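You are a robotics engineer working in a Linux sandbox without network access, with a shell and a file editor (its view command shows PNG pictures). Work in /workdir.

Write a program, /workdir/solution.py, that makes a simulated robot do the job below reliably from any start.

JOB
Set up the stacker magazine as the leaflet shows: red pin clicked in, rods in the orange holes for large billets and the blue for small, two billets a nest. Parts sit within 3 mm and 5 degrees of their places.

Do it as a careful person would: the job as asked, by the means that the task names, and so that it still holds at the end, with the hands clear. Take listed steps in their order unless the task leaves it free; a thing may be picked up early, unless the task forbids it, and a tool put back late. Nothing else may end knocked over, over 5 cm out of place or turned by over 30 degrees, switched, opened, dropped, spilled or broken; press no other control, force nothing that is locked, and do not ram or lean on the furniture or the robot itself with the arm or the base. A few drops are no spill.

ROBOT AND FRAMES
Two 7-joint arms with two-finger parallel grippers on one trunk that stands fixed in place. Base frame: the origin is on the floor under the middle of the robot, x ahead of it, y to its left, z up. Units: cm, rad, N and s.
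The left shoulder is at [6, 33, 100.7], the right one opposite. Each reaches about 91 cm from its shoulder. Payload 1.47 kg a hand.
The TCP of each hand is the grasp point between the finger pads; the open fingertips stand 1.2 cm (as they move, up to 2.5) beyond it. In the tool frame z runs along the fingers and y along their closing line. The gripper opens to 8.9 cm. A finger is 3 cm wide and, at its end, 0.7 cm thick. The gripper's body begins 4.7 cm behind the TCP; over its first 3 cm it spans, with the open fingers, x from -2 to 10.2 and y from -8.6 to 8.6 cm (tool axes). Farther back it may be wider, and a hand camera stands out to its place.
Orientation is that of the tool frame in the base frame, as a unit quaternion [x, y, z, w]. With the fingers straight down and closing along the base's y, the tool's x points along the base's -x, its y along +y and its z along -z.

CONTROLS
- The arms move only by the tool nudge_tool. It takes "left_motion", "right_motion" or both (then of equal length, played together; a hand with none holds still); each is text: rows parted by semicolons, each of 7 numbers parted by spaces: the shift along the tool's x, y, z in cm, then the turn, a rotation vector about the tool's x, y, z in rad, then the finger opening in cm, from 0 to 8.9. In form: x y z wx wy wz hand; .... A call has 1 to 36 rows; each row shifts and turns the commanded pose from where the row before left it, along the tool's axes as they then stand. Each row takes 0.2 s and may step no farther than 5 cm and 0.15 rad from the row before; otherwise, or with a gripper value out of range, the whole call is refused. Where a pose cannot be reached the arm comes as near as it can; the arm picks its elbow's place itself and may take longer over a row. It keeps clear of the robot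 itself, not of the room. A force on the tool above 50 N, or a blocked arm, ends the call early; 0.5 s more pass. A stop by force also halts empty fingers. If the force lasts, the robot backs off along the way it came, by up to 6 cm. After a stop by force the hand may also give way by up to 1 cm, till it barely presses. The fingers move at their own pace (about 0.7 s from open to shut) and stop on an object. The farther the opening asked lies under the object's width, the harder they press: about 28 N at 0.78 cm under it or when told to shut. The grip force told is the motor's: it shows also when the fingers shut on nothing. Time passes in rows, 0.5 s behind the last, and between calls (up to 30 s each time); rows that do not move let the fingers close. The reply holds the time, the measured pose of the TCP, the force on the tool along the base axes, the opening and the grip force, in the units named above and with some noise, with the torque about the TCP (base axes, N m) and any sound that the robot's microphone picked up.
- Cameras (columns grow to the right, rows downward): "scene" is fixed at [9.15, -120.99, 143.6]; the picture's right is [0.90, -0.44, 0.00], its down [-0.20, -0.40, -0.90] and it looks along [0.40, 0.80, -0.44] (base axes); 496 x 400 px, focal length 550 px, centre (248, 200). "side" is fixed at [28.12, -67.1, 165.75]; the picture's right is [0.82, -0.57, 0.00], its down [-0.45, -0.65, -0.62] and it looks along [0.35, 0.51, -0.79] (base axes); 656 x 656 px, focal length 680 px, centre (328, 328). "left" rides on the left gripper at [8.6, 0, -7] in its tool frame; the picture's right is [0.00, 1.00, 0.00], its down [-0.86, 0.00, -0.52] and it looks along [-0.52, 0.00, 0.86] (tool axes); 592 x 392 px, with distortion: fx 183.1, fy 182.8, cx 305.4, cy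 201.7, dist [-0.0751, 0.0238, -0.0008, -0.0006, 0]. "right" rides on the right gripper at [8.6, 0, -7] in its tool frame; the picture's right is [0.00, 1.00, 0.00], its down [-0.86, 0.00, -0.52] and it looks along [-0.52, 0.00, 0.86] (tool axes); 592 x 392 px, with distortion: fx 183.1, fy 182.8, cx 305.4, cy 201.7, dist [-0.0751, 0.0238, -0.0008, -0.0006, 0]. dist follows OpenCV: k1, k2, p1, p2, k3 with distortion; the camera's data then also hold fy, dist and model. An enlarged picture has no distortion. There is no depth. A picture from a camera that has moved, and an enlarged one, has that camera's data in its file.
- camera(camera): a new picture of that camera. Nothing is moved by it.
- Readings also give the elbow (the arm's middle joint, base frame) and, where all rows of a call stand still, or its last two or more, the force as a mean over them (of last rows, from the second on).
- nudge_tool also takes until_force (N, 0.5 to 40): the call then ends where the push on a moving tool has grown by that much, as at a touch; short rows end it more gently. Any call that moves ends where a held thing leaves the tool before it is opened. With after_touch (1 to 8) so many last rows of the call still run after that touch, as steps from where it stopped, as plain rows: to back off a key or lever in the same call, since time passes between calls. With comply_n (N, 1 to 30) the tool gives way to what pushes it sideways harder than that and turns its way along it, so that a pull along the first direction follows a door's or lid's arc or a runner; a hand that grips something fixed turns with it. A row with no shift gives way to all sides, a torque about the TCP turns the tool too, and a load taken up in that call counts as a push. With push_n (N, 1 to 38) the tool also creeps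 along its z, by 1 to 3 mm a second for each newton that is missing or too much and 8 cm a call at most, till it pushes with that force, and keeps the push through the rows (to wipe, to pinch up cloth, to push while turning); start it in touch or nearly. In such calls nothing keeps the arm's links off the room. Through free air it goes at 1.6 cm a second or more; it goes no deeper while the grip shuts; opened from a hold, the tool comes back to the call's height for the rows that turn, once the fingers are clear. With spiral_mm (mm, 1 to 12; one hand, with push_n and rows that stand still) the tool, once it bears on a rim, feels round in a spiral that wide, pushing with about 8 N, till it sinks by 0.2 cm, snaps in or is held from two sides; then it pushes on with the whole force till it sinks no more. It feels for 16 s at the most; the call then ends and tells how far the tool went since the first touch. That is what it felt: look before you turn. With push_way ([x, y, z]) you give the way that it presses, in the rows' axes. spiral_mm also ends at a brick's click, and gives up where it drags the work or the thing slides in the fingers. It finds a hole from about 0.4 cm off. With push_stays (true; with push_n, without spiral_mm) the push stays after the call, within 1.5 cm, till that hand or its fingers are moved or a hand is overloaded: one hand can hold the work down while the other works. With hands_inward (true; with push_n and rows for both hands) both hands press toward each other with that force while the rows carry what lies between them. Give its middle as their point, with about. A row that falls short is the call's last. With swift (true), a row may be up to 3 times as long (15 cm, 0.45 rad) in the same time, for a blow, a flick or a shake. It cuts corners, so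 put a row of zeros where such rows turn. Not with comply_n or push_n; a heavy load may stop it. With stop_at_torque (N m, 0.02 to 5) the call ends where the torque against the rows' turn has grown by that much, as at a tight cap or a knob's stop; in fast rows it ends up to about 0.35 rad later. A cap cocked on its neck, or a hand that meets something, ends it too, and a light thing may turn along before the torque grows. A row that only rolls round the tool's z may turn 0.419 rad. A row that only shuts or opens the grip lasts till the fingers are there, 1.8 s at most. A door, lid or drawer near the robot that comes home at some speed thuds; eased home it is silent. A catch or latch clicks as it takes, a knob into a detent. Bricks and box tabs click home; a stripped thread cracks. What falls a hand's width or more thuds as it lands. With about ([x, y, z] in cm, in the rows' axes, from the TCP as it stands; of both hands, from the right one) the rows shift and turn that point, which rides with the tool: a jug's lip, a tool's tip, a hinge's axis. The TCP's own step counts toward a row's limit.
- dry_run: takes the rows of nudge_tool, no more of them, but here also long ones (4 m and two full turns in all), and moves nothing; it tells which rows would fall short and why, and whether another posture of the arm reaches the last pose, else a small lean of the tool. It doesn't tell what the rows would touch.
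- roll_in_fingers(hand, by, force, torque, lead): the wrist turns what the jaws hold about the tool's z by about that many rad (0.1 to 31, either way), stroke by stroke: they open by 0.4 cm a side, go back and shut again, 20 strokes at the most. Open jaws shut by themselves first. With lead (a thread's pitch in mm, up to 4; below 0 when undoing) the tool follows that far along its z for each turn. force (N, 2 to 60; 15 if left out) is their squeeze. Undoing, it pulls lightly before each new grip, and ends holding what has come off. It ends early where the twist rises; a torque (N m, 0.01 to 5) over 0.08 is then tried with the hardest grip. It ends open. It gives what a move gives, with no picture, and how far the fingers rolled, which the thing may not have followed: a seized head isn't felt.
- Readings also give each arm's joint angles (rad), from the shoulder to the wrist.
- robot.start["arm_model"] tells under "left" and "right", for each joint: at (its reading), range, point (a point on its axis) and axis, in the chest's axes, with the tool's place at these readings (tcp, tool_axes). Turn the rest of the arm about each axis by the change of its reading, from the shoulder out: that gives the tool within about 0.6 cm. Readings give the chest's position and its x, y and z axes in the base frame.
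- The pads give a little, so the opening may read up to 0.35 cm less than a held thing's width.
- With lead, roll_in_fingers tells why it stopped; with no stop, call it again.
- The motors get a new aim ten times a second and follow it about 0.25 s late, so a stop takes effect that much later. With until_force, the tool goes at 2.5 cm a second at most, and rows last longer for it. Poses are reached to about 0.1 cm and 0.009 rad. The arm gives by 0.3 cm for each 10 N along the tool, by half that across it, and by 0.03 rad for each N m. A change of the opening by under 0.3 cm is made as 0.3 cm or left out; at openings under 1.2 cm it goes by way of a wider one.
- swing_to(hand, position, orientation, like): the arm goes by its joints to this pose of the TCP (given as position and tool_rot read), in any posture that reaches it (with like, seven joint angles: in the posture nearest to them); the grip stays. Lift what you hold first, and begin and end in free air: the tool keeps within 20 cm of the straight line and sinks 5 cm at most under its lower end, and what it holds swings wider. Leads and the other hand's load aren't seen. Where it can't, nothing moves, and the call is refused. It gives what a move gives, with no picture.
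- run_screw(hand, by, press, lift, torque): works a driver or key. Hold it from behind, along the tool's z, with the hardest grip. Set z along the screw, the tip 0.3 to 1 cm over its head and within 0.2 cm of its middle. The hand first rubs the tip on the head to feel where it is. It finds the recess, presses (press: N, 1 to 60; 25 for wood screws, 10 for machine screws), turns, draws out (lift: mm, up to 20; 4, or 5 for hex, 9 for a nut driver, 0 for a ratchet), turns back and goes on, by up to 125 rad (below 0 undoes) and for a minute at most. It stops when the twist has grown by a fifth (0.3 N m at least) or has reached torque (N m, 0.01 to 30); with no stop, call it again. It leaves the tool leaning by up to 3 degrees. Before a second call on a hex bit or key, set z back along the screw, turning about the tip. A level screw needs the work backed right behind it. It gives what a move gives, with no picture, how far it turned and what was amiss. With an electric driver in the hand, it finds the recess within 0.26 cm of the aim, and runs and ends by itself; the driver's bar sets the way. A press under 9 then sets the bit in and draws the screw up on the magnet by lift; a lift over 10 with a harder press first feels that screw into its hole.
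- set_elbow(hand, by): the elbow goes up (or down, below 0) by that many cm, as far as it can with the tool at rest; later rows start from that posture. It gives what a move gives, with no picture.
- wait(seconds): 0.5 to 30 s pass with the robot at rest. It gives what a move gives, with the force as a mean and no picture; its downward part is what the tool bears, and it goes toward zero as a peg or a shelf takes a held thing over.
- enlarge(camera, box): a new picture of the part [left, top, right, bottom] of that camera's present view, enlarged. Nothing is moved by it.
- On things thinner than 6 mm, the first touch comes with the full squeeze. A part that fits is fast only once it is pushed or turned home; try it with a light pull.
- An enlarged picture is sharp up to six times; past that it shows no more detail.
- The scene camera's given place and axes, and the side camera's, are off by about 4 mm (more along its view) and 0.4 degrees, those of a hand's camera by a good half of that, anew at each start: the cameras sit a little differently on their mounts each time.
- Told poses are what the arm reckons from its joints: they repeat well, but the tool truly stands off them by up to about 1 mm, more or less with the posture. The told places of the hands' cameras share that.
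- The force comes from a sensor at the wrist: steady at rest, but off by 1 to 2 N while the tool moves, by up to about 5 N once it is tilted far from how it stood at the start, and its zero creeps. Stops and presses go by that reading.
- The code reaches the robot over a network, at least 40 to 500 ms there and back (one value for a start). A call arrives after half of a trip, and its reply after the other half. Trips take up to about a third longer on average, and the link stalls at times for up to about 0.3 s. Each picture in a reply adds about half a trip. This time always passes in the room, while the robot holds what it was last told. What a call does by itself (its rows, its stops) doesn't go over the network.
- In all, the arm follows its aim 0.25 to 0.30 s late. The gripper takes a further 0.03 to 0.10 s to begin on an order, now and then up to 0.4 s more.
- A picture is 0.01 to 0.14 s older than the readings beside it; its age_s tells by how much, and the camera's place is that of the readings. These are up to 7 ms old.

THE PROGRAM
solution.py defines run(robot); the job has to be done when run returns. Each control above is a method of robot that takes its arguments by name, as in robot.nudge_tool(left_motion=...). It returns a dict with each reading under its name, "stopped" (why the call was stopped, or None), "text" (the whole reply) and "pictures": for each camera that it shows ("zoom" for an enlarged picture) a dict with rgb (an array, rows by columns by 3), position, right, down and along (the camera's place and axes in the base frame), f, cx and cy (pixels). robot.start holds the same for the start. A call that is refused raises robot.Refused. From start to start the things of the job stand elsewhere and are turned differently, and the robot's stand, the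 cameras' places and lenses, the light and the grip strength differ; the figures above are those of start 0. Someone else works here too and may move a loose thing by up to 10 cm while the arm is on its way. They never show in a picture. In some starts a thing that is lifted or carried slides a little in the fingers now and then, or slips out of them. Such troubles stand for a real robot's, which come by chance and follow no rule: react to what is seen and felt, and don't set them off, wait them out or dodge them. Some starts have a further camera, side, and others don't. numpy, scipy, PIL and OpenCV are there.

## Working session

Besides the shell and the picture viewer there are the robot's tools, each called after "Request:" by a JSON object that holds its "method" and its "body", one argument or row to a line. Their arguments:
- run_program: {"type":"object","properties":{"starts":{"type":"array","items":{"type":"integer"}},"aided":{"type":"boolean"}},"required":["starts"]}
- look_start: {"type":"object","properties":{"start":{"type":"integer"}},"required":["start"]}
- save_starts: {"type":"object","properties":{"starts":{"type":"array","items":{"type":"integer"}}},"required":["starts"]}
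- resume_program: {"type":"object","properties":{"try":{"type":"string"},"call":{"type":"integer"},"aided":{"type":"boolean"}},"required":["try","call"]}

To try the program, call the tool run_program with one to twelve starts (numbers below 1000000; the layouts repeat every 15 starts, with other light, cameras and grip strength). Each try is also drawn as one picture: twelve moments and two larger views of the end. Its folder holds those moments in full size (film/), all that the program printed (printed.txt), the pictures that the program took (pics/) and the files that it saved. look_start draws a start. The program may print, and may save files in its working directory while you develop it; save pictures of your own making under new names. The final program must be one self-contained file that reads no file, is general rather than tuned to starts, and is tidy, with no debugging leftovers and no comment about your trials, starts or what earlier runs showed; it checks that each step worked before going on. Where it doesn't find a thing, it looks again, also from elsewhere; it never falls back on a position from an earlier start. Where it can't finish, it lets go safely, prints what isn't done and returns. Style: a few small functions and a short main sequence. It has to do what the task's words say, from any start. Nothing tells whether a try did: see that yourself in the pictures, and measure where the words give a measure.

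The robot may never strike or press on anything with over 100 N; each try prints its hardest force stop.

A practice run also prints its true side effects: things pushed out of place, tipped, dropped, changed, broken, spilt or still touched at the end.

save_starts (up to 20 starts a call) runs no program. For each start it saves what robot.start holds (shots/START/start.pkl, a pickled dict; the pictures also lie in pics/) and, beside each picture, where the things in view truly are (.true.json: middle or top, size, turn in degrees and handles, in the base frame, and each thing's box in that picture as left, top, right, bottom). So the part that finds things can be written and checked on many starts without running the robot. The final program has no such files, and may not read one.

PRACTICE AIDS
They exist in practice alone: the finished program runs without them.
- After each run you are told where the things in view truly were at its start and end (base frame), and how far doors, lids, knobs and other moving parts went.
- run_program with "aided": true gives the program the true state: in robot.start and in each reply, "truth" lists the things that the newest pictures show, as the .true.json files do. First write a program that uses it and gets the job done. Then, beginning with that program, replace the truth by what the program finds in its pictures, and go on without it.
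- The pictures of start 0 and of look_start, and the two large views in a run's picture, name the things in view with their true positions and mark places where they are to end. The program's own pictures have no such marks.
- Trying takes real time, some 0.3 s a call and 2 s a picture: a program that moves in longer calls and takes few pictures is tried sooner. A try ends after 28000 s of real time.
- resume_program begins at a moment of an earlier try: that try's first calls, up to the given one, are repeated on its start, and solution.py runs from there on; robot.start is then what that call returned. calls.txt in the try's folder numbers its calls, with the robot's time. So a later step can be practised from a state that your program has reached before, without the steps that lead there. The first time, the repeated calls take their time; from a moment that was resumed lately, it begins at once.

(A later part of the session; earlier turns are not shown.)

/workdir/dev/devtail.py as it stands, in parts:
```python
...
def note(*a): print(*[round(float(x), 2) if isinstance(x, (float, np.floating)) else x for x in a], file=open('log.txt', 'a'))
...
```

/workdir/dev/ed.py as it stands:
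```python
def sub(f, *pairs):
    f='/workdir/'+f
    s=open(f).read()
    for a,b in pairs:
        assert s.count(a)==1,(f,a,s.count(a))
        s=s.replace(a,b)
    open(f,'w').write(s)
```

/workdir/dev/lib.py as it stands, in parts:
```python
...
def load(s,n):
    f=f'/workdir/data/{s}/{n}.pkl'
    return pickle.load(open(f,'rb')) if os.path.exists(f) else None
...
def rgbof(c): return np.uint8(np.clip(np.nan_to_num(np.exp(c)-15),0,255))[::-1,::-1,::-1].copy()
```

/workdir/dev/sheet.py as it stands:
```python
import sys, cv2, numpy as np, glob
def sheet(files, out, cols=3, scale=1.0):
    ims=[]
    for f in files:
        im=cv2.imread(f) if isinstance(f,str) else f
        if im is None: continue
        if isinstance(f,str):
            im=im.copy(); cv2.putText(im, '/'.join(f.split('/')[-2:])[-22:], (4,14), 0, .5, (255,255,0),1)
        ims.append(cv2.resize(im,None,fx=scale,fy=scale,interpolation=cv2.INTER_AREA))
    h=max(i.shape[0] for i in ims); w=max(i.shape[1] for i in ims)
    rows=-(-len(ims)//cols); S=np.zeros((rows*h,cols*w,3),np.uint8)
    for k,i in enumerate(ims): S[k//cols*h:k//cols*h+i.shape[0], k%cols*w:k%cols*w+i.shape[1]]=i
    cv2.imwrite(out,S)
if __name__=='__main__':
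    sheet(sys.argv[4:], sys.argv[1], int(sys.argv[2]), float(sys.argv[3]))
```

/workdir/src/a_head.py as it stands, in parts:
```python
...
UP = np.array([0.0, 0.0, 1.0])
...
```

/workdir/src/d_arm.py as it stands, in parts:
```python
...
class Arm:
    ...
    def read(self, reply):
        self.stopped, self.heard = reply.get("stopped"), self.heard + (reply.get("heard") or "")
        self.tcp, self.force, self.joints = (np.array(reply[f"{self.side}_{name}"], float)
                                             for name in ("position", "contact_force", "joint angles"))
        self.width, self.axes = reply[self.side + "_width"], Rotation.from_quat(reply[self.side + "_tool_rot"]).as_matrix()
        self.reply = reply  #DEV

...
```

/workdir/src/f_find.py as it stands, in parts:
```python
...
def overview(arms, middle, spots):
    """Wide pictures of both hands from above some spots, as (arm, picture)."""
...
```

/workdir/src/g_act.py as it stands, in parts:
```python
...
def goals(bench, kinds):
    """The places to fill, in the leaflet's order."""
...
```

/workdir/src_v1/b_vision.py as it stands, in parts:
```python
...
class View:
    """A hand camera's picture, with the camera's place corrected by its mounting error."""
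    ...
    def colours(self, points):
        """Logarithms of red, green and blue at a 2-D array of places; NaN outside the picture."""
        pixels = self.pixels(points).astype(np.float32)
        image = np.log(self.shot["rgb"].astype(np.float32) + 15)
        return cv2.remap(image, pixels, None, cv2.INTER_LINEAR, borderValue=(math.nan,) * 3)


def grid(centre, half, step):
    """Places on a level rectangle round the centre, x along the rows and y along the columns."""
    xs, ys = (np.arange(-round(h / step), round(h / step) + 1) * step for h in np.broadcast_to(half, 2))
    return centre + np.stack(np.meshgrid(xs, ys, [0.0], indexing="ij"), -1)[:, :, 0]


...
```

```bash
cd /workdir; cat src/g_act.py; cat dev/build.py dev/lib.py dev/mode_drop.py
```

```text
# ---------------------------------------------------------------- handling the parts

def seen_near(view, bench, part, reach=1.5):
    """The part as a close view shows it near where it should be, or None."""
    if part.kind is PIN:
        overlap, pin = (fit_pin(view, bench, [part]) if part.axis[2] > 0.7 else
                        loose_pin(view, bench, part.top - 1.3 * part.axis))
        note('   pin', part.top, overlap, pin.top, pin.bearing / DEG)  #DEV
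        return pin if overlap > 0.6 else None
    top = find_circle(view, part.top, part.kind.radius, reach)
    return None if top is None else replace(part, top=top)


def approach(arms, bench, move):
    """Brings the open hand above a part and notes exactly where that is."""
    arm, part = move.arm, move.part
    make_way(arms, arm)
    arm.travel(at_height(move.taking.tcp(move.hold, part), carry_height(bench)), move.taking.yaw, move.taking.tilt)
    arm.spread(max(arm.opening, min(move.hold.wide + 2, WIDEST)))
    seen = seen_near(arm.look(), bench, part)
    if seen is None:
        raise Trouble(f"a {part.kind.name} is not where it was")
    part.top, part.axis = seen.top, seen.axis


def holding(arm, hold):
    return abs(arm.width - hold.width) < 0.55


def take(bench, move):
    """Grips a part and lifts it; gives the hold as it came about."""
    arm, hold, part, pose = move.arm, move.hold, move.part, move.taking
    tcp = pose.tcp(hold, part)
    arm.travel(at_height(tcp, carry_height(bench)), pose.yaw, pose.tilt)
    arm.opening = hold.wide
    arm.move(tcp + 4 * UP, pose.axes)
    seen = seen_near(arm.look(), bench, part)
    if seen is None or apart(seen.top, part.top) > 0.7:
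        raise Trouble(f"a {part.kind.name} has been moved")
    if not arm.move(tcp, pose.axes, until_force=6):
        raise Trouble(f"something is in the way of the fingers at a {part.kind.name}")
    arm.grip(hold.width - 0.9)
    hold = replace(hold, top=hold.top + arm.axes.T @ (tcp - arm.tcp) * (1, 0, 1))
    if not holding(arm, hold):
        raise Trouble(f"the fingers missed a {part.kind.name}")
    bench.loose.remove(part)
    if not (arm.rise(carry_height(bench, part.kind)) and holding(arm, hold)):
        raise Trouble(f"a {part.kind.name} was lost in lifting")
    return hold


def aim(arm, bench, hold, place):
    """From one picture of the held part and the plate below it: the TCP that brings the part to its place."""
    view = arm.look()
    held = Part(place.kind, arm.tcp + arm.axes @ hold.top, place.axis)
    seen = seen_near(view, bench, held, 0.3 if place.kind is ROD else 1.5) or held
    drifts = [at - on(bench.plate, point) for point, at in ring_sightings(view, bench.plate)
              if apart(at, place.top) < 16]
    drift = np.median(drifts, 0) if len(drifts) > 2 and bench.floor(place.top) == bench.plate[2] else 0
    note('   aim: held off (tool)', arm.axes.T @ (seen.top - held.top), 'drift', drift, len(drifts))  #DEV
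    if place.kind is ROD: seen = held  #DEV
    return arm.tcp + place.top + drift - seen.top


def ease_down(arm, unloaded, force, lowest):
    """Pushes down in short steps up to a force, a height or a snap. It gives way sideways, or the part would jam."""
    aim_at = arm.tcp
    for _ in range(40):
        load = arm.force - unloaded
        if load[2] > force or arm.tcp[2] < lowest or "snap" in arm.heard:
            break
        step = np.append(np.clip(0.03 * load[:2], -0.1, 0.1), -0.14)
        aim_at = aim_at + step
        arm.play([(*(arm.axes.T @ step), 0, 0, 0), np.zeros(6), np.zeros(6)])
    if aim_at[2] < arm.tcp[2] - 0.3:
        arm.play([(*(arm.axes.T @ (0.85 * (arm.tcp - aim_at))), 0, 0, 0)])


def insert(arm, kind, pose, tcp):
    """Feels the held pin or rod into the hole below it; tells whether it is in."""
    unloaded, rim = arm.force, tcp[2] + 1.2
    arm.move(tcp - 0.4 * UP, pose.axes, until_force=10)
    note('   put: short by', arm.tcp - tcp)  #DEV
    if arm.tcp[2] > rim:
        arm.stay(push_n=10, spiral_mm=5, push_way=list(-arm.axes[2]))
        note('   spiral: short by', arm.tcp - tcp)  #DEV
    if arm.tcp[2] > rim:
        return False
    if kind is PIN or arm.tcp[2] > tcp[2] + 0.3:
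        ease_down(arm, unloaded, 23 if kind is PIN else 10, tcp[2] - 0.6)
        note('   eased: short by', arm.tcp - tcp)  #DEV
    return True


def put(bench, move, hold):
    """Carries the held part to its place, feels it in and lets go."""
    arm, place, pose = move.arm, move.place, move.putting
    tcp = pose.tcp(hold, place)
    arm.travel(at_height(tcp, carry_height(bench, place.kind)), pose.yaw, pose.tilt)
    if not holding(arm, hold):
        raise Trouble(f"a {place.kind.name} was lost on the way")
    if not place.lying:
        tcp = aim(arm, bench, hold, place) + pose.rise * UP
    arm.move(at_height(tcp, min(arm.tcp[2], tcp[2] + 4)), pose.axes)
    if place.kind in (PIN, ROD) and not place.lying:
        if not insert(arm, place.kind, pose, tcp):
            arm.rise(arm.tcp[2] + 3); arm.shot(); arm.move(arm.tcp - 3.5 * UP, until_force=5)  #DEV
            arm.grip(hold.loose); arm.rise(carry_height(bench))  #DEV
            raise Trouble(f"a {place.kind.name} would not go in")
    else:
        arm.move(tcp, pose.axes, until_force=6)
        note('   put: short by', arm.tcp - tcp)  #DEV
    arm.grip(hold.loose)
    arm.rise(carry_height(bench))


def press_home(arm, bench, place):
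    """Presses on the pin's head with the shut fingertips until it snaps in; tells whether it did."""
    for turn in (0, 30, -30):
        if "snap" in arm.heard:
            return True
        tilt, yaw = 20 * DEG, arm.azimuth(place.top) + turn * DEG
        tcp = place.top - frame(yaw, tilt) @ (-1.5, 0, fingertip(0))
        arm.travel(at_height(tcp, carry_height(bench)), yaw, tilt)
        arm.spread(0.0)
        arm.move(tcp + 2.5 * UP, frame(yaw, tilt))
        unloaded = arm.force
        arm.move(tcp, until_force=4)
        ease_down(arm, unloaded, 35, tcp[2] - 0.5)
        note('   press', arm.tcp - tcp)  #DEV
        arm.rise(carry_height(bench))
    return "snap" in arm.heard


def fill(arms, bench, goal):
    """Brings a part to a place, trying anew where a step fails."""
    for _ in range(6):
        arm = None
        try:
            parts = [part for part in bench.loose if part.kind is goal.kind]
            move = plan(arms, bench, takings(arms, bench, parts), goal)
            if move is None:
                if _ > 0: raise SystemExit  #DEV
                raise Trouble(f"no {goal.kind.name} is in reach")
            arm = move.arm
            approach(arms, bench, move)
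            move = plan(arms, bench, takings([arm], bench, [move.part]), goal)
            if move is None:
                continue
            note_plan(move, goal)  #DEV
            arm.heard = ""
            put(bench, move, take(bench, move))
            if move.place is not goal:
                bench.loose.append(move.place)
            elif press_home(arm, bench, goal) if goal.kind is PIN else seen_near(arm.look(), bench, goal, 0.35):
                bench.placed.append(goal)
                return
            else:
                bench.placed.append(goal); note('NOT SEEN IN PLACE'); return  #DEV
                raise Trouble(f"a {goal.kind.name} does not sit in its place")
        except Trouble as trouble:
            note('TROUBLE', trouble)  #DEV
            if arm:
                if arm.width > arm.opening + 0.4: raise  #DEV
                arm.grip(arm.width + 1)
                arm.rise(carry_height(bench))
                arm.shot(WIDE)  #DEV
            survey(arms, bench)
    raise Trouble(f"no {goal.kind.name} could be put in its place")


def goals(bench, kinds):
    """The places to fill, in the leaflet's order."""
    plate, nests = bench.plate, list(zip(NESTS, kinds))
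    yield Part(PIN, on(plate, RED_HOLE, PIN.length - PIN_SHAFT), UP)
    for nest, kind in nests:
        for hole in ORANGE if kind is LARGE else BLUE:
            yield Part(ROD, on(plate, nest + hole, ROD.length - HOLE_DEPTH), UP)
    for layer in (1, 2):
        for nest, kind in nests:
            yield Part(kind, on(plate, nest, layer * kind.length), UP)


def run(robot):
    robot = Recorder(robot)  #DEV
    arms = [Arm(robot, "left"), Arm(robot, "right")]
    try:
        bench = find_bench(arms)
        views = survey(arms, bench)
        for goal in goals(bench, [label_kind(views, bench, nest) for nest in NESTS]):
            fill(arms, bench, goal)
        overview(arms, bench.plate[1], [(62, 12)])  #DEV
        for arm in arms:
            arm.park()
    except Trouble as trouble:
        print("Not done:", trouble)
import glob, sys
src=''.join(open(f).read() for f in sorted(glob.glob('/workdir/src/*.py')))
if 'final' in sys.argv: src=''.join(l for l in src.splitlines(True) if not l.rstrip().endswith('#DEV'))
else: src+=open('/workdir/dev/devtail.py').read()
compile(src,'solution.py','exec'); open('/workdir/solution.py','w').write(src); print(len(src.splitlines()),'lines')
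import glob, pickle, json, os, sys, time
sys.path.insert(0,'/workdir/dev')
from sheet import sheet
for f in sorted(glob.glob('/workdir/src/*.py')): exec(compile(open(f).read(), f, 'exec'))
def note(*a): pass
def note_move(*a): pass
np.set_printoptions(precision=3, suppress=True, linewidth=170)
def load(s,n):
    f=f'/workdir/data/{s}/{n}.pkl'
    return pickle.load(open(f,'rb')) if os.path.exists(f) else None
def truth(s): return json.load(open(f'/workdir/data/{s}/truth.json'))
def gray(a,lo=0,hi=1): return cv2.cvtColor(np.uint8(np.clip((a[::-1,::-1]-lo)/(hi-lo),0,1)*255),cv2.COLOR_GRAY2BGR)
def rgbof(c): return np.uint8(np.clip(np.nan_to_num(np.exp(c)-15),0,255))[::-1,::-1,::-1].copy()

def run(robot):
    robot = Recorder(robot)
    arms = [Arm(robot, "left"), Arm(robot, "right")]
    bench = find_bench(arms)
    views = survey(arms, bench)
    G = list(goals(bench, [LARGE, SMALL, LARGE]))
    for g in G[1:4]: fill(arms, bench, g)
    def drop(goal, share, tip=0):
        try:
            move = plan(arms, bench, takings(arms, bench, [p for p in bench.loose if p.kind is goal.kind]), goal)
            approach(arms, bench, move); arm = move.arm
            hold = take(bench, move)
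            if share:
                to = at_height(move.putting.tcp(hold, goal), arm.tcp[2])
                arm.travel(arm.tcp + share * (to - arm.tcp), move.taking.yaw, move.taking.tilt)
            if tip:
                arm.travel(arm.tcp, move.taking.yaw, move.taking.tilt - tip * DEG); arm.move(arm.tcp - 8 * UP)
            arm.grip(hold.width + 0.6); arm.stay(8); arm.rise(carry_height(bench))
            note('DROP', goal.kind.name, share, tip, arm.tcp)
            arm.shot(WIDE)
        except Trouble as t: note('TROUBLE', t); arm.grip(arm.width + 1); arm.rise(carry_height(bench))
    for share in (0, 0, 0.3, 0.6, 0.85): drop(G[5], share)
    drop(G[4], 0.85)
    drop(G[14], 0); drop(G[15], 0); drop(G[14], 0, 55); drop(G[15], 0, 55); drop(G[15], 0.8)
    note('SURVEY')
    for spots in LOOKOUTS: overview(arms, bench.plate[1], spots)
    T = {}
    import glob
    for f in sorted(glob.glob('s*.pkl'))[-12:]:
        for t in _pickle.load(open(f, 'rb'))['truth'] or []:
            T[tuple(np.round(t['centre']))] = t
    note('CLOSE')
    odd = [t for t in T.values() if 10 < t.get('tilt', 0) < 170]
    for t in sorted(odd, key=lambda t: -t['centre'][1]):
        c = np.array(t['centre']); note('ODD', t['name'], c, t.get('tilt'), t.get('turn'))
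        arm = arms[0] if c[1] > -3 else arms[1]
        if c[2] < 70: continue
        make_way(arms, arm)
        try:
            arm.travel(at_height(c, 91), arm.azimuth(c), 25 * DEG); arm.shot()
        except Trouble as e: note('TROUBLE', e)
    _pickle.dump(dict(plate=bench.plate, rack=bench.rack, leaflet=bench.leaflet, placed=[(p.kind.name, p.top) for p in bench.placed], truth=list(T.values())), open('bench.pkl', 'wb'))
```

```bash
cd /workdir; cat dev/devtail.py dev/pk.py dev/lg.sh dev/ev.sh dev/ed.py dev/sheet.py; nproc; grep -n "SURVEY\|CLOSE\|ODD\|DROP\|TROUBLE" runs/021_start49/log.txt runs/021_start45/log.txt | cut -c1-200; ls runs/021_start49 | tail -30 | tr '\n' ' '
```

```text
import pickle as _pickle, time as _time, json as _json
np.set_printoptions(precision=2, suppress=True, linewidth=200)
_S = dict(n=0, calls=0, t0=_time.time(), truth={})
def note(*a): print(*[round(float(x), 2) if isinstance(x, (float, np.floating)) else x for x in a], file=open('log.txt', 'a'))
def note_move(arm, options):
    r = arm.reply
    extra = [l.replace('; the commanded pose', '|').split('|')[0] for l in r['text'].split('\n') if not l.startswith(('left_', 'right_', 'chest', 't:', 'stops so far'))]
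    import re
    extra = [e for e in (re.sub(r'(left|right) joints allow a turn.*?\]', '', l) for l in extra) if e.strip()]
    held = []
    for t in r.get('truth') or []:
        c = np.array(t['centre'])
        if np.linalg.norm(c - arm.tcp) < 7 and arm.width > arm.opening + 0.3 and abs((arm.axes.T @ (c - arm.tcp))[1]) < 0.8 and apart(c, arm.tcp) < 2.5 + 3 * (t.get('tilt', 0) > 45):
            held += ['HELD', arm.axes.T @ (c - arm.tcp), 'tilt', t.get('tilt')]
    note('      #%d t%.0f %s' % (_S['calls'], r['t'], arm.side[0]), arm.tcp, 'y%.0f t%.0f w%.2f/%.1f' % (math.atan2(arm.axes[0, 1], -arm.axes[1, 1]) / DEG, math.atan2(arm.axes[2, 0], -arm.axes[2, 2]) / DEG, arm.width, arm.opening), 'F', np.array(r[arm.side + '_contact_force']).round(0), {k: v for k, v in options.items() if k != 'push_way'} or '', 'E%.0f' % r[arm.side + '_elbow'][1], *held, *extra)
def note_shot(arm, shot):
    _pickle.dump(dict(shot, t=arm.reply['t'], mount=arm.mount, tcp=arm.tcp, tool=arm.axes, side=arm.side, width=arm.width, truth=_S.get('last')), open('s%03d.pkl' % _S['calls'], 'wb'))
    note('      #%d shot' % _S['calls'], arm.side)
def note_plan(m, goal):
    note('MOVE', m.arm.side, m.part.kind.name, m.part.top, 'y%.0f t%.0f' % (m.taking.yaw / DEG, m.taking.tilt / DEG), 'w', m.hold.width, '->', m.place.top, 'y%.0f t%.0f rise %.1f' % (m.putting.yaw / DEG, m.putting.tilt / DEG, m.putting.rise), 'cost', m.cost, '' if m.place is goal else 'STAGE', 'real %.0f' % (_time.time() - _S['t0']))
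class Recorder:
    def __init__(self, robot):
        self._r = robot; self.start = dict(robot.start); self.Refused = robot.Refused
        if 'arm_model' not in self.start: self.start['arm_model'] = _MODEL
    def __getattr__(self, name):
        def call(**kw):
            _S['calls'] += 1
            r = getattr(self._r, name)(**kw)
            if r.get('truth'): _S['last'] = r['truth']
            return r
        return call
_MODEL = {'left': {'at': [0.64315, -0.40841, -0.27053, 2.12319, -0.10559, 1.4118, -2.73144], 'range': [[-3.05433, 3.05433], [-2.02458, 2.05949], [-3.05433, 3.05433], [-0.05236, 3.15905], [-3.05433, 3.05433], [-1.65806, 3.10669], [-3.05433, 3.05433]], 'point': [[6.0, 33.0, 0.0], [6.0, 33.0, 0.0], [-3.31, 39.98, 26.89], [1.24, 38.32, 28.9], [33.69, 25.09, 31.18], [33.69, 25.09, 31.18], [40.68, 22.03, 21.5]], 'axis': [[0.0, 0.0, -1.0], [0.5997, 0.8002, 0.0], [0.3178, -0.2382, -0.9177], [0.3816, 0.9182, -0.1062], [-0.9056, 0.3944, 0.1557], [0.399, 0.9169, -0.002], [-0.0017, 0.0029, 1.0]], 'slides': [False, False, False, False, False, False, False], 'tcp': [40.7, 21.99, 6.52], 'tool_axes': [[-1.0, 0.0003, -0.0017], [0.0003, 1.0, -0.0029], [0.0017, -0.0029, -1.0]]}, 'right': {'at': [1.0177, -0.48956, -0.37123, 2.12599, -0.17261, 1.47829, -2.4398], 'range': [[-3.05433, 3.05433], [-2.02458, 2.05949], [-3.05433, 3.05433], [-0.05236, 3.15905], [-3.05433, 3.05433], [-1.65806, 3.10669], [-3.05433, 3.05433]], 'point': [[6.0, -33.0, 0.0], [6.0, -33.0, 0.0], [-1.24, -44.73, 25.86], [2.65, -42.05, 28.16], [30.07, -20.56, 32.59], [30.07, -20.56, 32.59], [35.87, -15.65, 22.88]], 'axis': [[0.0, 0.0, 1.0], [-0.8509, 0.5253, 0.0], [-0.2471, -0.4002, 0.8825], [-0.6247, 0.762, 0.1706], [0.7597, 0.6436, -0.0927], [-0.6465, 0.763, -0.0004], [0.0, -0.0005, -1.0]], 'slides':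 [False, False, False, False, False, False, False], 'tcp': [35.87, -15.66, 7.9], 'tool_axes': [[-1.0, -0.0011, 0.0], [-0.0011, 1.0, -0.0005], [0.0, -0.0005, -1.0]]}}
import sys,pickle,cv2,numpy as np
sys.path.insert(0,'/workdir/dev')
from sheet import sheet
# usage: pk.py out cols scale run n1 n2 ...
out,cols,scale,run=sys.argv[1:5]
ims=[]
for n in sys.argv[5:]:
    d=pickle.load(open(f'{run}/s{int(n):03d}.pkl','rb')); im=d['rgb'][...,::-1].copy(); cv2.putText(im,n,(5,22),0,.8,(255,255,0),2); ims.append(im)
sheet(ims,out,int(cols),float(scale))
#!/bin/bash
# lg.sh run from to [width]
sed -n "$2,$3p" runs/$1/log.txt | sed -E 's/ (left|right) joints allow a turn about the tool.s z of: \[[^]]*\]//; s/^ +#/#/; s/  +/ /g; s/\[ /[/g; s/(left|right) hand out of reach, approached as far as the arm can/OOR/' | cut -c1-${4:-200}
#!/bin/bash
# ev.sh run : events
grep -n 'MOVE\|TROUBLE\|NOT SEEN\|snap\|left the tool\|leant\|   pin\|spiral:' runs/$1/log.txt | sed -E 's/  +/ /g; s/\[ /[/g; s/ real [0-9]+//; s/ rise 0.0//' | cut -c1-${2:-140} | head -${3:-40}
def sub(f, *pairs):
    f='/workdir/'+f
    s=open(f).read()
    for a,b in pairs:
        assert s.count(a)==1,(f,a,s.count(a))
        s=s.replace(a,b)
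    open(f,'w').write(s)
import sys, cv2, numpy as np, glob
def sheet(files, out, cols=3, scale=1.0):
    ims=[]
    for f in files:
        im=cv2.imread(f) if isinstance(f,str) else f
        if im is None: continue
        if isinstance(f,str):
            im=im.copy(); cv2.putText(im, '/'.join(f.split('/')[-2:])[-22:], (4,14), 0, .5, (255,255,0),1)
        ims.append(cv2.resize(im,None,fx=scale,fy=scale,interpolation=cv2.INTER_AREA))
    h=max(i.shape[0] for i in ims); w=max(i.shape[1] for i in ims)
    rows=-(-len(ims)//cols); S=np.zeros((rows*h,cols*w,3),np.uint8)
    for k,i in enumerate(ims): S[k//cols*h:k//cols*h+i.shape[0], k%cols*w:k%cols*w+i.shape[1]]=i
    cv2.imwrite(out,S)
if __name__=='__main__':
    sheet(sys.argv[4:], sys.argv[1], int(sys.argv[2]), float(sys.argv[3]))
2
runs/021_start49/log.txt:73:TROUBLE a rod was lost in lifting
runs/021_start49/log.txt:116:TROUBLE a rod was lost in lifting
runs/021_start49/log.txt:226:DROP rod 0 0 [76.34 19.41 94.95]
runs/021_start49/log.txt:240:DROP rod 0 0 [71.79 24.13 94.89]
runs/021_start49/log.txt:255:DROP rod 0.3 0 [69.01 18.04 94.97]
runs/021_start49/log.txt:267:TROUBLE a rod was lost in lifting
runs/021_start49/log.txt:282:DROP rod 0.85 0 [71.72 -1.21 94.96]
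runs/021_start49/log.txt:297:DROP rod 0.85 0 [68.12  6.24 94.81]
runs/021_start49/log.txt:313:DROP small billet 0 0 [ 77.8  -42.26  91.15]
runs/021_start49/log.txt:327:DROP large billet 0 0 [ 65.95 -34.47  91.05]
runs/021_start49/log.txt:345:DROP small billet 0 55 [61.43 -9.6  91.15]
runs/021_start49/log.txt:364:DROP large billet 0 55 [ 55.15 -25.11  91.16]
runs/021_start49/log.txt:380:DROP large billet 0.8 0 [ 69.06 -24.56  91.16]
runs/021_start49/log.txt:382:SURVEY
runs/021_start49/log.txt:416:CLOSE
runs/021_start49/log.txt:417:ODD guide rod [74.6 22.2 77.2] 90 None
runs/021_start49/log.txt:420:ODD guide rod [65.7 17.1 77.2] 90 None
runs/021_start49/log.txt:423:ODD guide rod [69.9 14.6 74.6] 90 None
runs/021_start49/log.txt:426:ODD guide rod [84.8  5.1 74.6] 90 None
runs/021_start49/log.txt:427:TROUBLE the left arm found no way: it found no way there; nothing moved
runs/021_start45/log.txt:128:DROP rod 0 0 [76.31 19.4  94.92]
runs/021_start45/log.txt:142:DROP rod 0 0 [71.68 24.05 94.9 ]
runs/021_start45/log.txt:157:DROP rod 0.3 0 [68.92 18.14 94.96]
runs/021_start45/log.txt:172:DROP rod 0.6 0 [72.59  3.89 94.95]
runs/021_start45/log.txt:187:DROP rod 0.85 0 [71.62 -1.12 94.93]
runs/021_start45/log.txt:202:DROP rod 0.85 0 [67.99  6.33 94.91]
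runs/021_start45/log.txt:218:DROP small billet 0 0 [ 63.89 -54.74  91.08]
runs/021_start45/log.txt:227:TROUBLE a large billet has been moved
runs/021_start45/log.txt:245:DROP small billet 0 55 [ 56.44 -16.48  91.16]
runs/021_start45/log.txt:252:TROUBLE a large billet is not where it was
s228.pkl s234.pkl s237.pkl s239.pkl s245.pkl s248.pkl s250.pkl s260.pkl s264.pkl s266.pkl s276.pkl s280.pkl s282.pkl s289.pkl s293.pkl s295.pkl s301.pkl s303.pkl s305.pkl s307.pkl s310.pkl s312.pkl s314.pkl s316.pkl s320.pkl s322.pkl s324.pkl s326.pkl s328.pkl solution.py 
```

View /workdir/start0/pics/000_side.png

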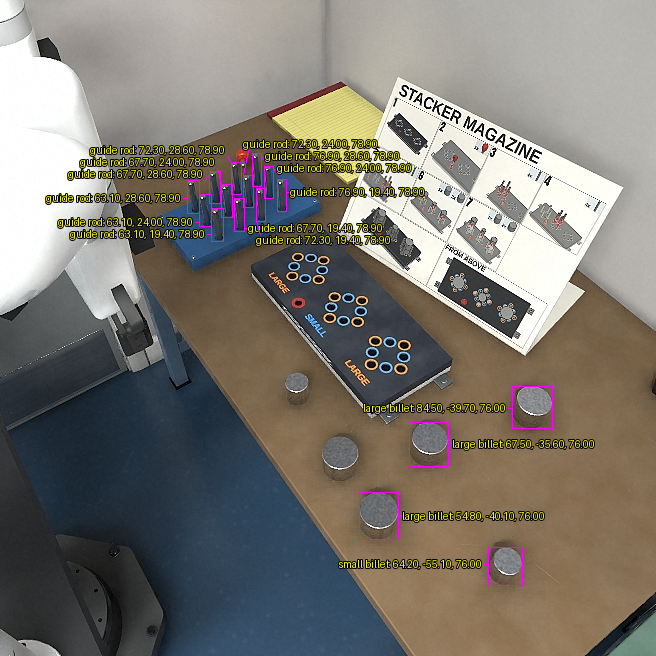

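```bash
cd /workdir; python dev/pk.py tmp/a.png 2 0.9 runs/021_start49 293 295 301 303 324 326; python -c "
import pickle
d=pickle.load(open('runs/021_start49/s293.pkl','rb')); print(d['rgb'].shape,d['f'],d['position'])
d=pickle.load(open('runs/021_start49/s324.pkl','rb')); print(d['rgb'].shape,d['f'],d['position'])
b=pickle.load(open('runs/021_start49/bench.pkl','rb'))
for t in b['truth']: print(t)
print(b['plate'],b['rack'],b['placed'])
"; dev/lg.sh 021_start49 382 430 120
```

```text
(393, 592, 3) 290.7 [ 65.9  -22.6  117.06]
(393, 592, 3) 339.2 [ 79.32  21.56 101.01]
{'name': 'guide rod', 'centre': [84.8, 5.1, 74.6], 'size': [1.2, 1.2, 9.0], 'yaw': -68.0, 'tilt': 90, 'foot_top_z': [73.8, 75.4]}
{'name': 'guide rod', 'centre': [63.1, 24.0, 78.9], 'size': [1.2, 1.2, 9.0], 'yaw': -90.0, 'tilt': 0, 'foot_top_z': [74.4, 83.4]}
{'name': 'guide rod', 'centre': [62.8, 19.6, 78.9], 'size': [1.2, 1.2, 9.0], 'yaw': -90.0, 'tilt': 7, 'foot_top_z': [74.4, 83.5]}
{'name': 'guide rod', 'centre': [65.7, 17.1, 77.2], 'size': [1.2, 1.2, 9.0], 'yaw': -80.0, 'tilt': 90, 'foot_top_z': [76.3, 78.0]}
{'name': 'guide rod', 'centre': [69.9, 14.6, 74.6], 'size': [1.2, 1.2, 9.0], 'yaw': -100.0, 'tilt': 90, 'foot_top_z': [73.8, 75.4]}
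{'name': 'guide rod', 'centre': [67.7, 19.4, 78.9], 'size': [1.2, 1.2, 9.0], 'yaw': -90.0, 'tilt': 0, 'foot_top_z': [74.4, 83.4]}
{'name': 'guide rod', 'centre': [72.0, -0.4, 79.7], 'size': [1.2, 1.2, 9.0], 'yaw': -110.0, 'tilt': 0, 'foot_top_z': [75.2, 84.2]}
{'name': 'guide rod', 'centre': [72.3, 24.0, 78.9], 'size': [1.2, 1.2, 9.0], 'yaw': -113.0, 'tilt': 0, 'foot_top_z': [74.4, 83.4]}
{'name': 'guide rod', 'centre': [74.6, 22.2, 77.2], 'size': [1.2, 1.2, 9.0], 'yaw': -40.0, 'tilt': 90, 'foot_top_z': [76.4, 78.0]}
{'name': 'guide rod', 'centre': [75.3, 3.0, 79.7], 'size': [1.2, 1.2, 9.0], 'yaw': -86.0, 'tilt': 0, 'foot_top_z': [75.2, 84.2]}
{'name': 'guide rod', 'centre': [72.0, 6.3, 79.7], 'size': [1.2, 1.2, 9.0], 'yaw': -98.0, 'tilt': 0, 'foot_top_z': [75.2, 84.2]}
{'name': 'guide rod', 'centre': [76.9, 19.3, 78.9], 'size': [1.2, 1.2, 9.0], 'yaw': -65.0, 'tilt': 0, 'foot_top_z': [74.4, 83.4]}
{'name': 'large billet', 'centre': [66.9, -33.0, 76.0], 'size': [5.2, 5.2, 4.0], 'yaw': 8.0, 'tilt': 0, 'foot_top_z': [74.0, 78.0]}
{'name': 'small billet', 'centre': [78.2, -42.3, 76.0], 'size': [3.6, 3.6, 4.0], 'yaw': -101.0, 'tilt': 0, 'foot_top_z': [74.0, 78.0]}
{'name': 'large billet', 'centre': [49.4, -25.8, 76.0], 'size': [5.2, 5.2, 4.0], 'yaw': 158.0, 'tilt': 0, 'foot_top_z': [74.0, 78.0]}
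{'name': 'large billet', 'centre': [70.0, -25.2, 79.2], 'size': [5.2, 5.2, 4.0], 'yaw': 174.0, 'tilt': 0, 'foot_top_z': [77.2, 81.2]}
[ 7.19910019e+01 -8.55258409e+00  7.73282701e+01 -2.23959441e-03] [69.9910019  23.94741591 76.62827007  0.        ] [('rod', array([75.31661456,  2.87999657, 84.32827007])), ('rod', array([72.02401349,  6.18737895, 84.32827007])), ('rod', array([72.00923218, -0.4126045 , 84.32827007]))]
SURVEY
#290 t503 r [69.04 -24.58 94.68] y-8 t30 w5.83/5.8 F [-1. -0. -1.] E-30
#291 t505 r [61.99 -22.56 106.66] y-0 t30 w5.83/5.8 F [-1. -0. -1.] {'swing': 0.04} E-32
#292 t506 r [62. -22.55 106.69] y-0 t30 w8.87/8.9 F [-1. -0. -1.] E-32
#293 shot right
#294 t509 r [66.01 -48.59 106.71] y0 t30 w8.87/8.9 F [-0. -0. -1.] {'swing': 0.03} E-36
#295 shot right
#296 t512 r [50.09 -40.75 107.22] y2 t15 w8.87/8.9 F [-0. -0. -0.] {'swing': 0.04} E-32
#297 t513 r [34.07 -33.02 107.73] y-0 t0 w8.87/8.9 F [-0. -0. -0.] {'swing': 0.01} E-33
#298 t516 l [48.03 19.26 107.22] y3 t15 w1.81/1.8 F [1. 0. -1.] {'swing': 0.01} E34
#299 t518 l [62.01 5.5 106.71] y-0 t30 w1.81/1.8 F [0. -1. -1.] {'swing': 0.02} E28
#300 t520 l [61.92 5.46 106.71] y-0 t30 w8.87/8.9 F [1. -0. -1.] E28
#301 shot left
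#302 t522 l [65.93 31.49 106.73] y-0 t30 w8.87/8.9 F [1. -0. -1.] {'swing': 0.17} E33
#303 shot left
#304 t525 l [53.97 15.48 106.66] y-0 t30 w8.87/8.9 F [0. 0. -1.] {'swing': 0.02} E33
#305 shot left
#306 t528 l [53.97 33.45 106.72] y0 t30 w8.87/8.9 F [1. -0. -1.] {'swing': 0.01} E33
#307 shot left
#308 t530 l [34.01 33.06 107.69] y-0 t0 w8.87/8.9 F [0. 0. -0.] {'swing': 0.0} E33
#309 t533 r [54.01 -32.61 106.68] y-0 t30 w8.87/8.9 F [-1. -1. -1.] {'swing': 0.01} E-33
#310 shot right
#311 t536 r [54. -50.49 106.61] y0 t30 w8.87/8.9 F [-1. 0. -0.] {'swing': 0.0} E-33
#312 shot right
#313 t540 r [69.01 -28.75 106.67] y0 t30 w8.87/8.9 F [-1. 0. -0.] {'swing': 0.03} E-32
#314 shot right
#315 t542 r [69.98 -42.68 106.72] y0 t30 w8.87/8.9 F [-1. -0. -1.] {'swing': 0.06} E-35
#316 shot right
#317 t545 r [34.09 -33. 107.65] y0 t0 w8.87/8.9 F [-0. -0. -1.] {'swing': 0.0} E-33
#318 t547 l [51.54 22.19 107.11] y2 t14 w8.87/8.9 F [1. -0. -1.] {'swing': 0.01} E33
#319 t549 l [68.98 11.41 106.69] y0 t30 w8.87/8.9 F [1. -0. -1.] {'swing': 0.01} E28
#320 shot left
#321 t551 l [69.89 25.42 106.68] y0 t30 w8.87/8.9 F [1. -1. -1.] {'swing': 0.07} E31
#322 shot left
CLOSE
ODD guide rod [74.6 22.2 77.2] 90 None
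#323 t553 l [74.59 22.24 90.98] y-9 t25 w8.87/8.9 F [1. -0. -1.] {'swing': 0.01} E30
#324 shot left
ODD guide rod [65.7 17.1 77.2] 90 None
#325 t555 l [65.7 17.16 91. ] y-15 t25 w8.87/8.9 F [1. 0. -2.] {'swing': 0.03} E30
#326 shot left
ODD guide rod [69.9 14.6 74.6] 90 None
#327 t557 l [69.94 14.56 90.99] y-16 t25 w8.87/8.9 F [1. 0. -1.] {'swing': 0.04} E28
#328 shot left
ODD guide rod [84.8 5.1 74.6] 90 None
TROUBLE the left arm found no way: it found no way there; nothing moved
```

View /workdir/tmp/a.png

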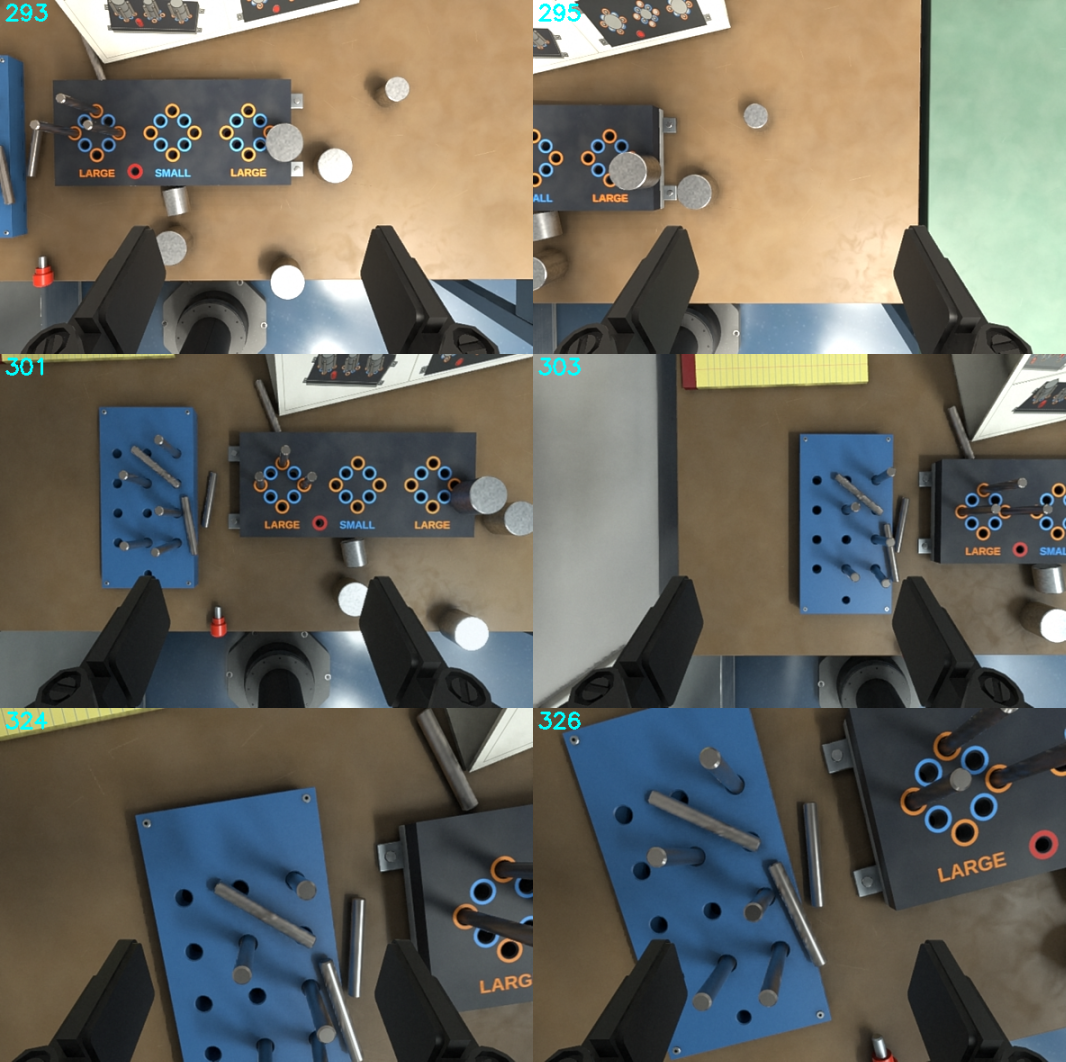

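```bash
cd /workdir; cat > dev/t11.py <<'EOF'
exec(open('/workdir/dev/lib.py').read())
def V(run,n):
    d=pickle.load(open(f'/workdir/runs/{run}/s{n:03d}.pkl','rb')); return View(d,d['mount'])
if __name__=='__main__':
    b=pickle.load(open('runs/021_start49/bench.pkl','rb'))
    rods=[t for t in b['truth'] if t['tilt']==90]
    ims=[]
    for t in rods:
        for n in (293,301,303,320,328):
            v=V('021_start49',n)
            c=v.colours(grid(np.array(t['centre']),6,0.06))
            ims.append(rgbof(c))
    c=np.array([61.5,-9.2,75.8])
    for n in (293,301,303,320,305): ims.append(rgbof(V('021_start49',n).colours(grid(c,6,0.06))))
    sheet(ims,'tmp/a.png',5,1.0)
EOF
python dev/t11.py; ls runs/021_start45/*.pkl | tr '\n' ' ' | sed 's/runs.021_start45.//g' | tail -c 400; grep -n "shot" runs/021_start45/log.txt | tail -32 | awk '{print $2,$4}' | tr '\n' ' '
```

```text
pkl s027.pkl s030.pkl s032.pkl s037.pkl s039.pkl s041.pkl s043.pkl s048.pkl s053.pkl s056.pkl s059.pkl s064.pkl s069.pkl s072.pkl s074.pkl s079.pkl s084.pkl s087.pkl s089.pkl s095.pkl s098.pkl s100.pkl s106.pkl s109.pkl s111.pkl s118.pkl s121.pkl s123.pkl s130.pkl s133.pkl s135.pkl s142.pkl s145.pkl s147.pkl s154.pkl s159.pkl s161.pkl s167.pkl s170.pkl s172.pkl s176.pkl s178.pkl s188.pkl s192.pkl #69 left #72 left #74 left #79 left #84 left #87 left #89 left #95 left #98 left #100 left #106 left #109 left #111 left #118 left #121 left #123 left #130 left #133 left #135 left #142 left #145 left #147 left #154 left #159 right #161 right #167 right #170 right #172 right #176 right #178 right #188 right #192 right 
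```

View /workdir/tmp/a.png

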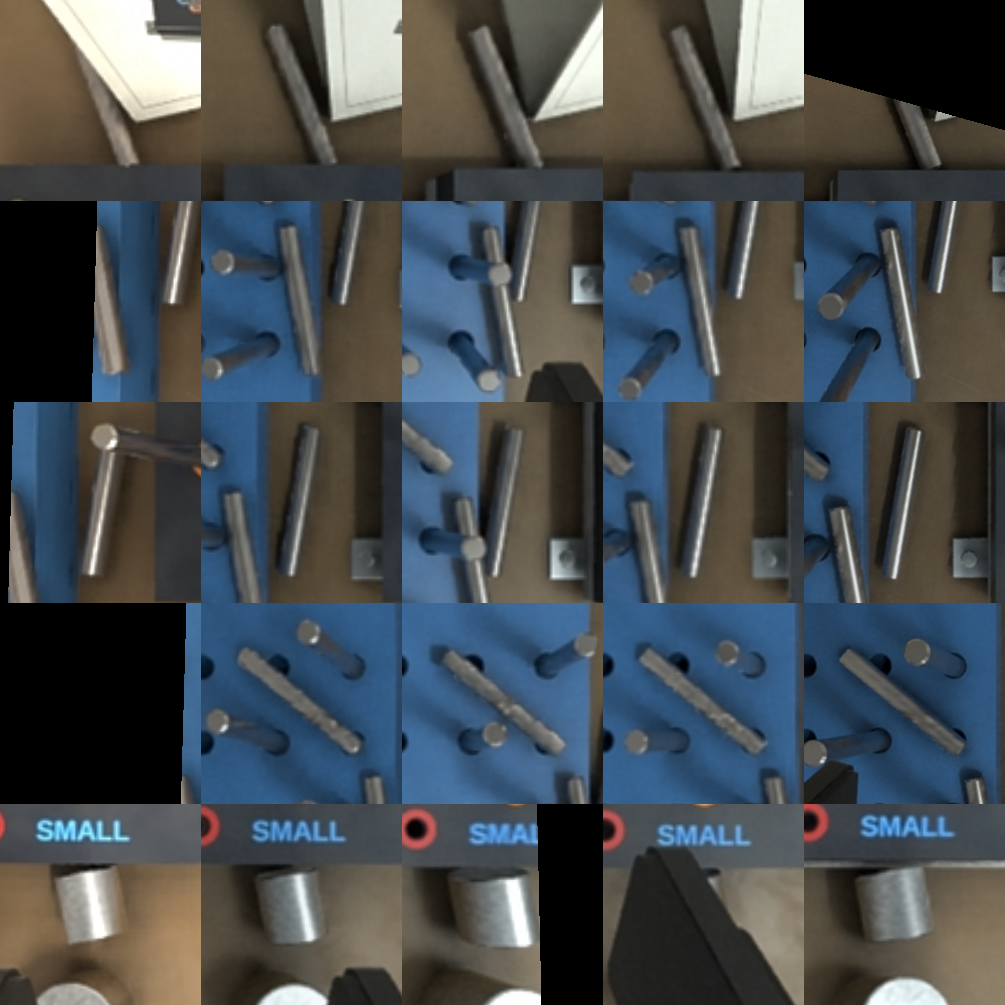

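```bash
cd /workdir; cat > dev/e.py <<'EOF'
from ed import sub
sub('src/g_act.py',("                if _ > 0: raise SystemExit  #DEV\n","                if _ > 0: note('GIVE UP'); return  #DEV\n"),
("        overview(arms, bench.plate[1], [(62, 12)])  #DEV\n","        note('END'); overview(arms, bench.plate[1], [(62, 12)])  #DEV\n"),
("        for goal in goals(bench, [label","        _pickle.dump(dict(plate=bench.plate, rack=bench.rack, leaflet=bench.leaflet), open('bench.pkl', 'wb'))  #DEV\n        for goal in goals(bench, [label"))
EOF
python dev/e.py; python dev/build.py
```

```text
1058 lines
```

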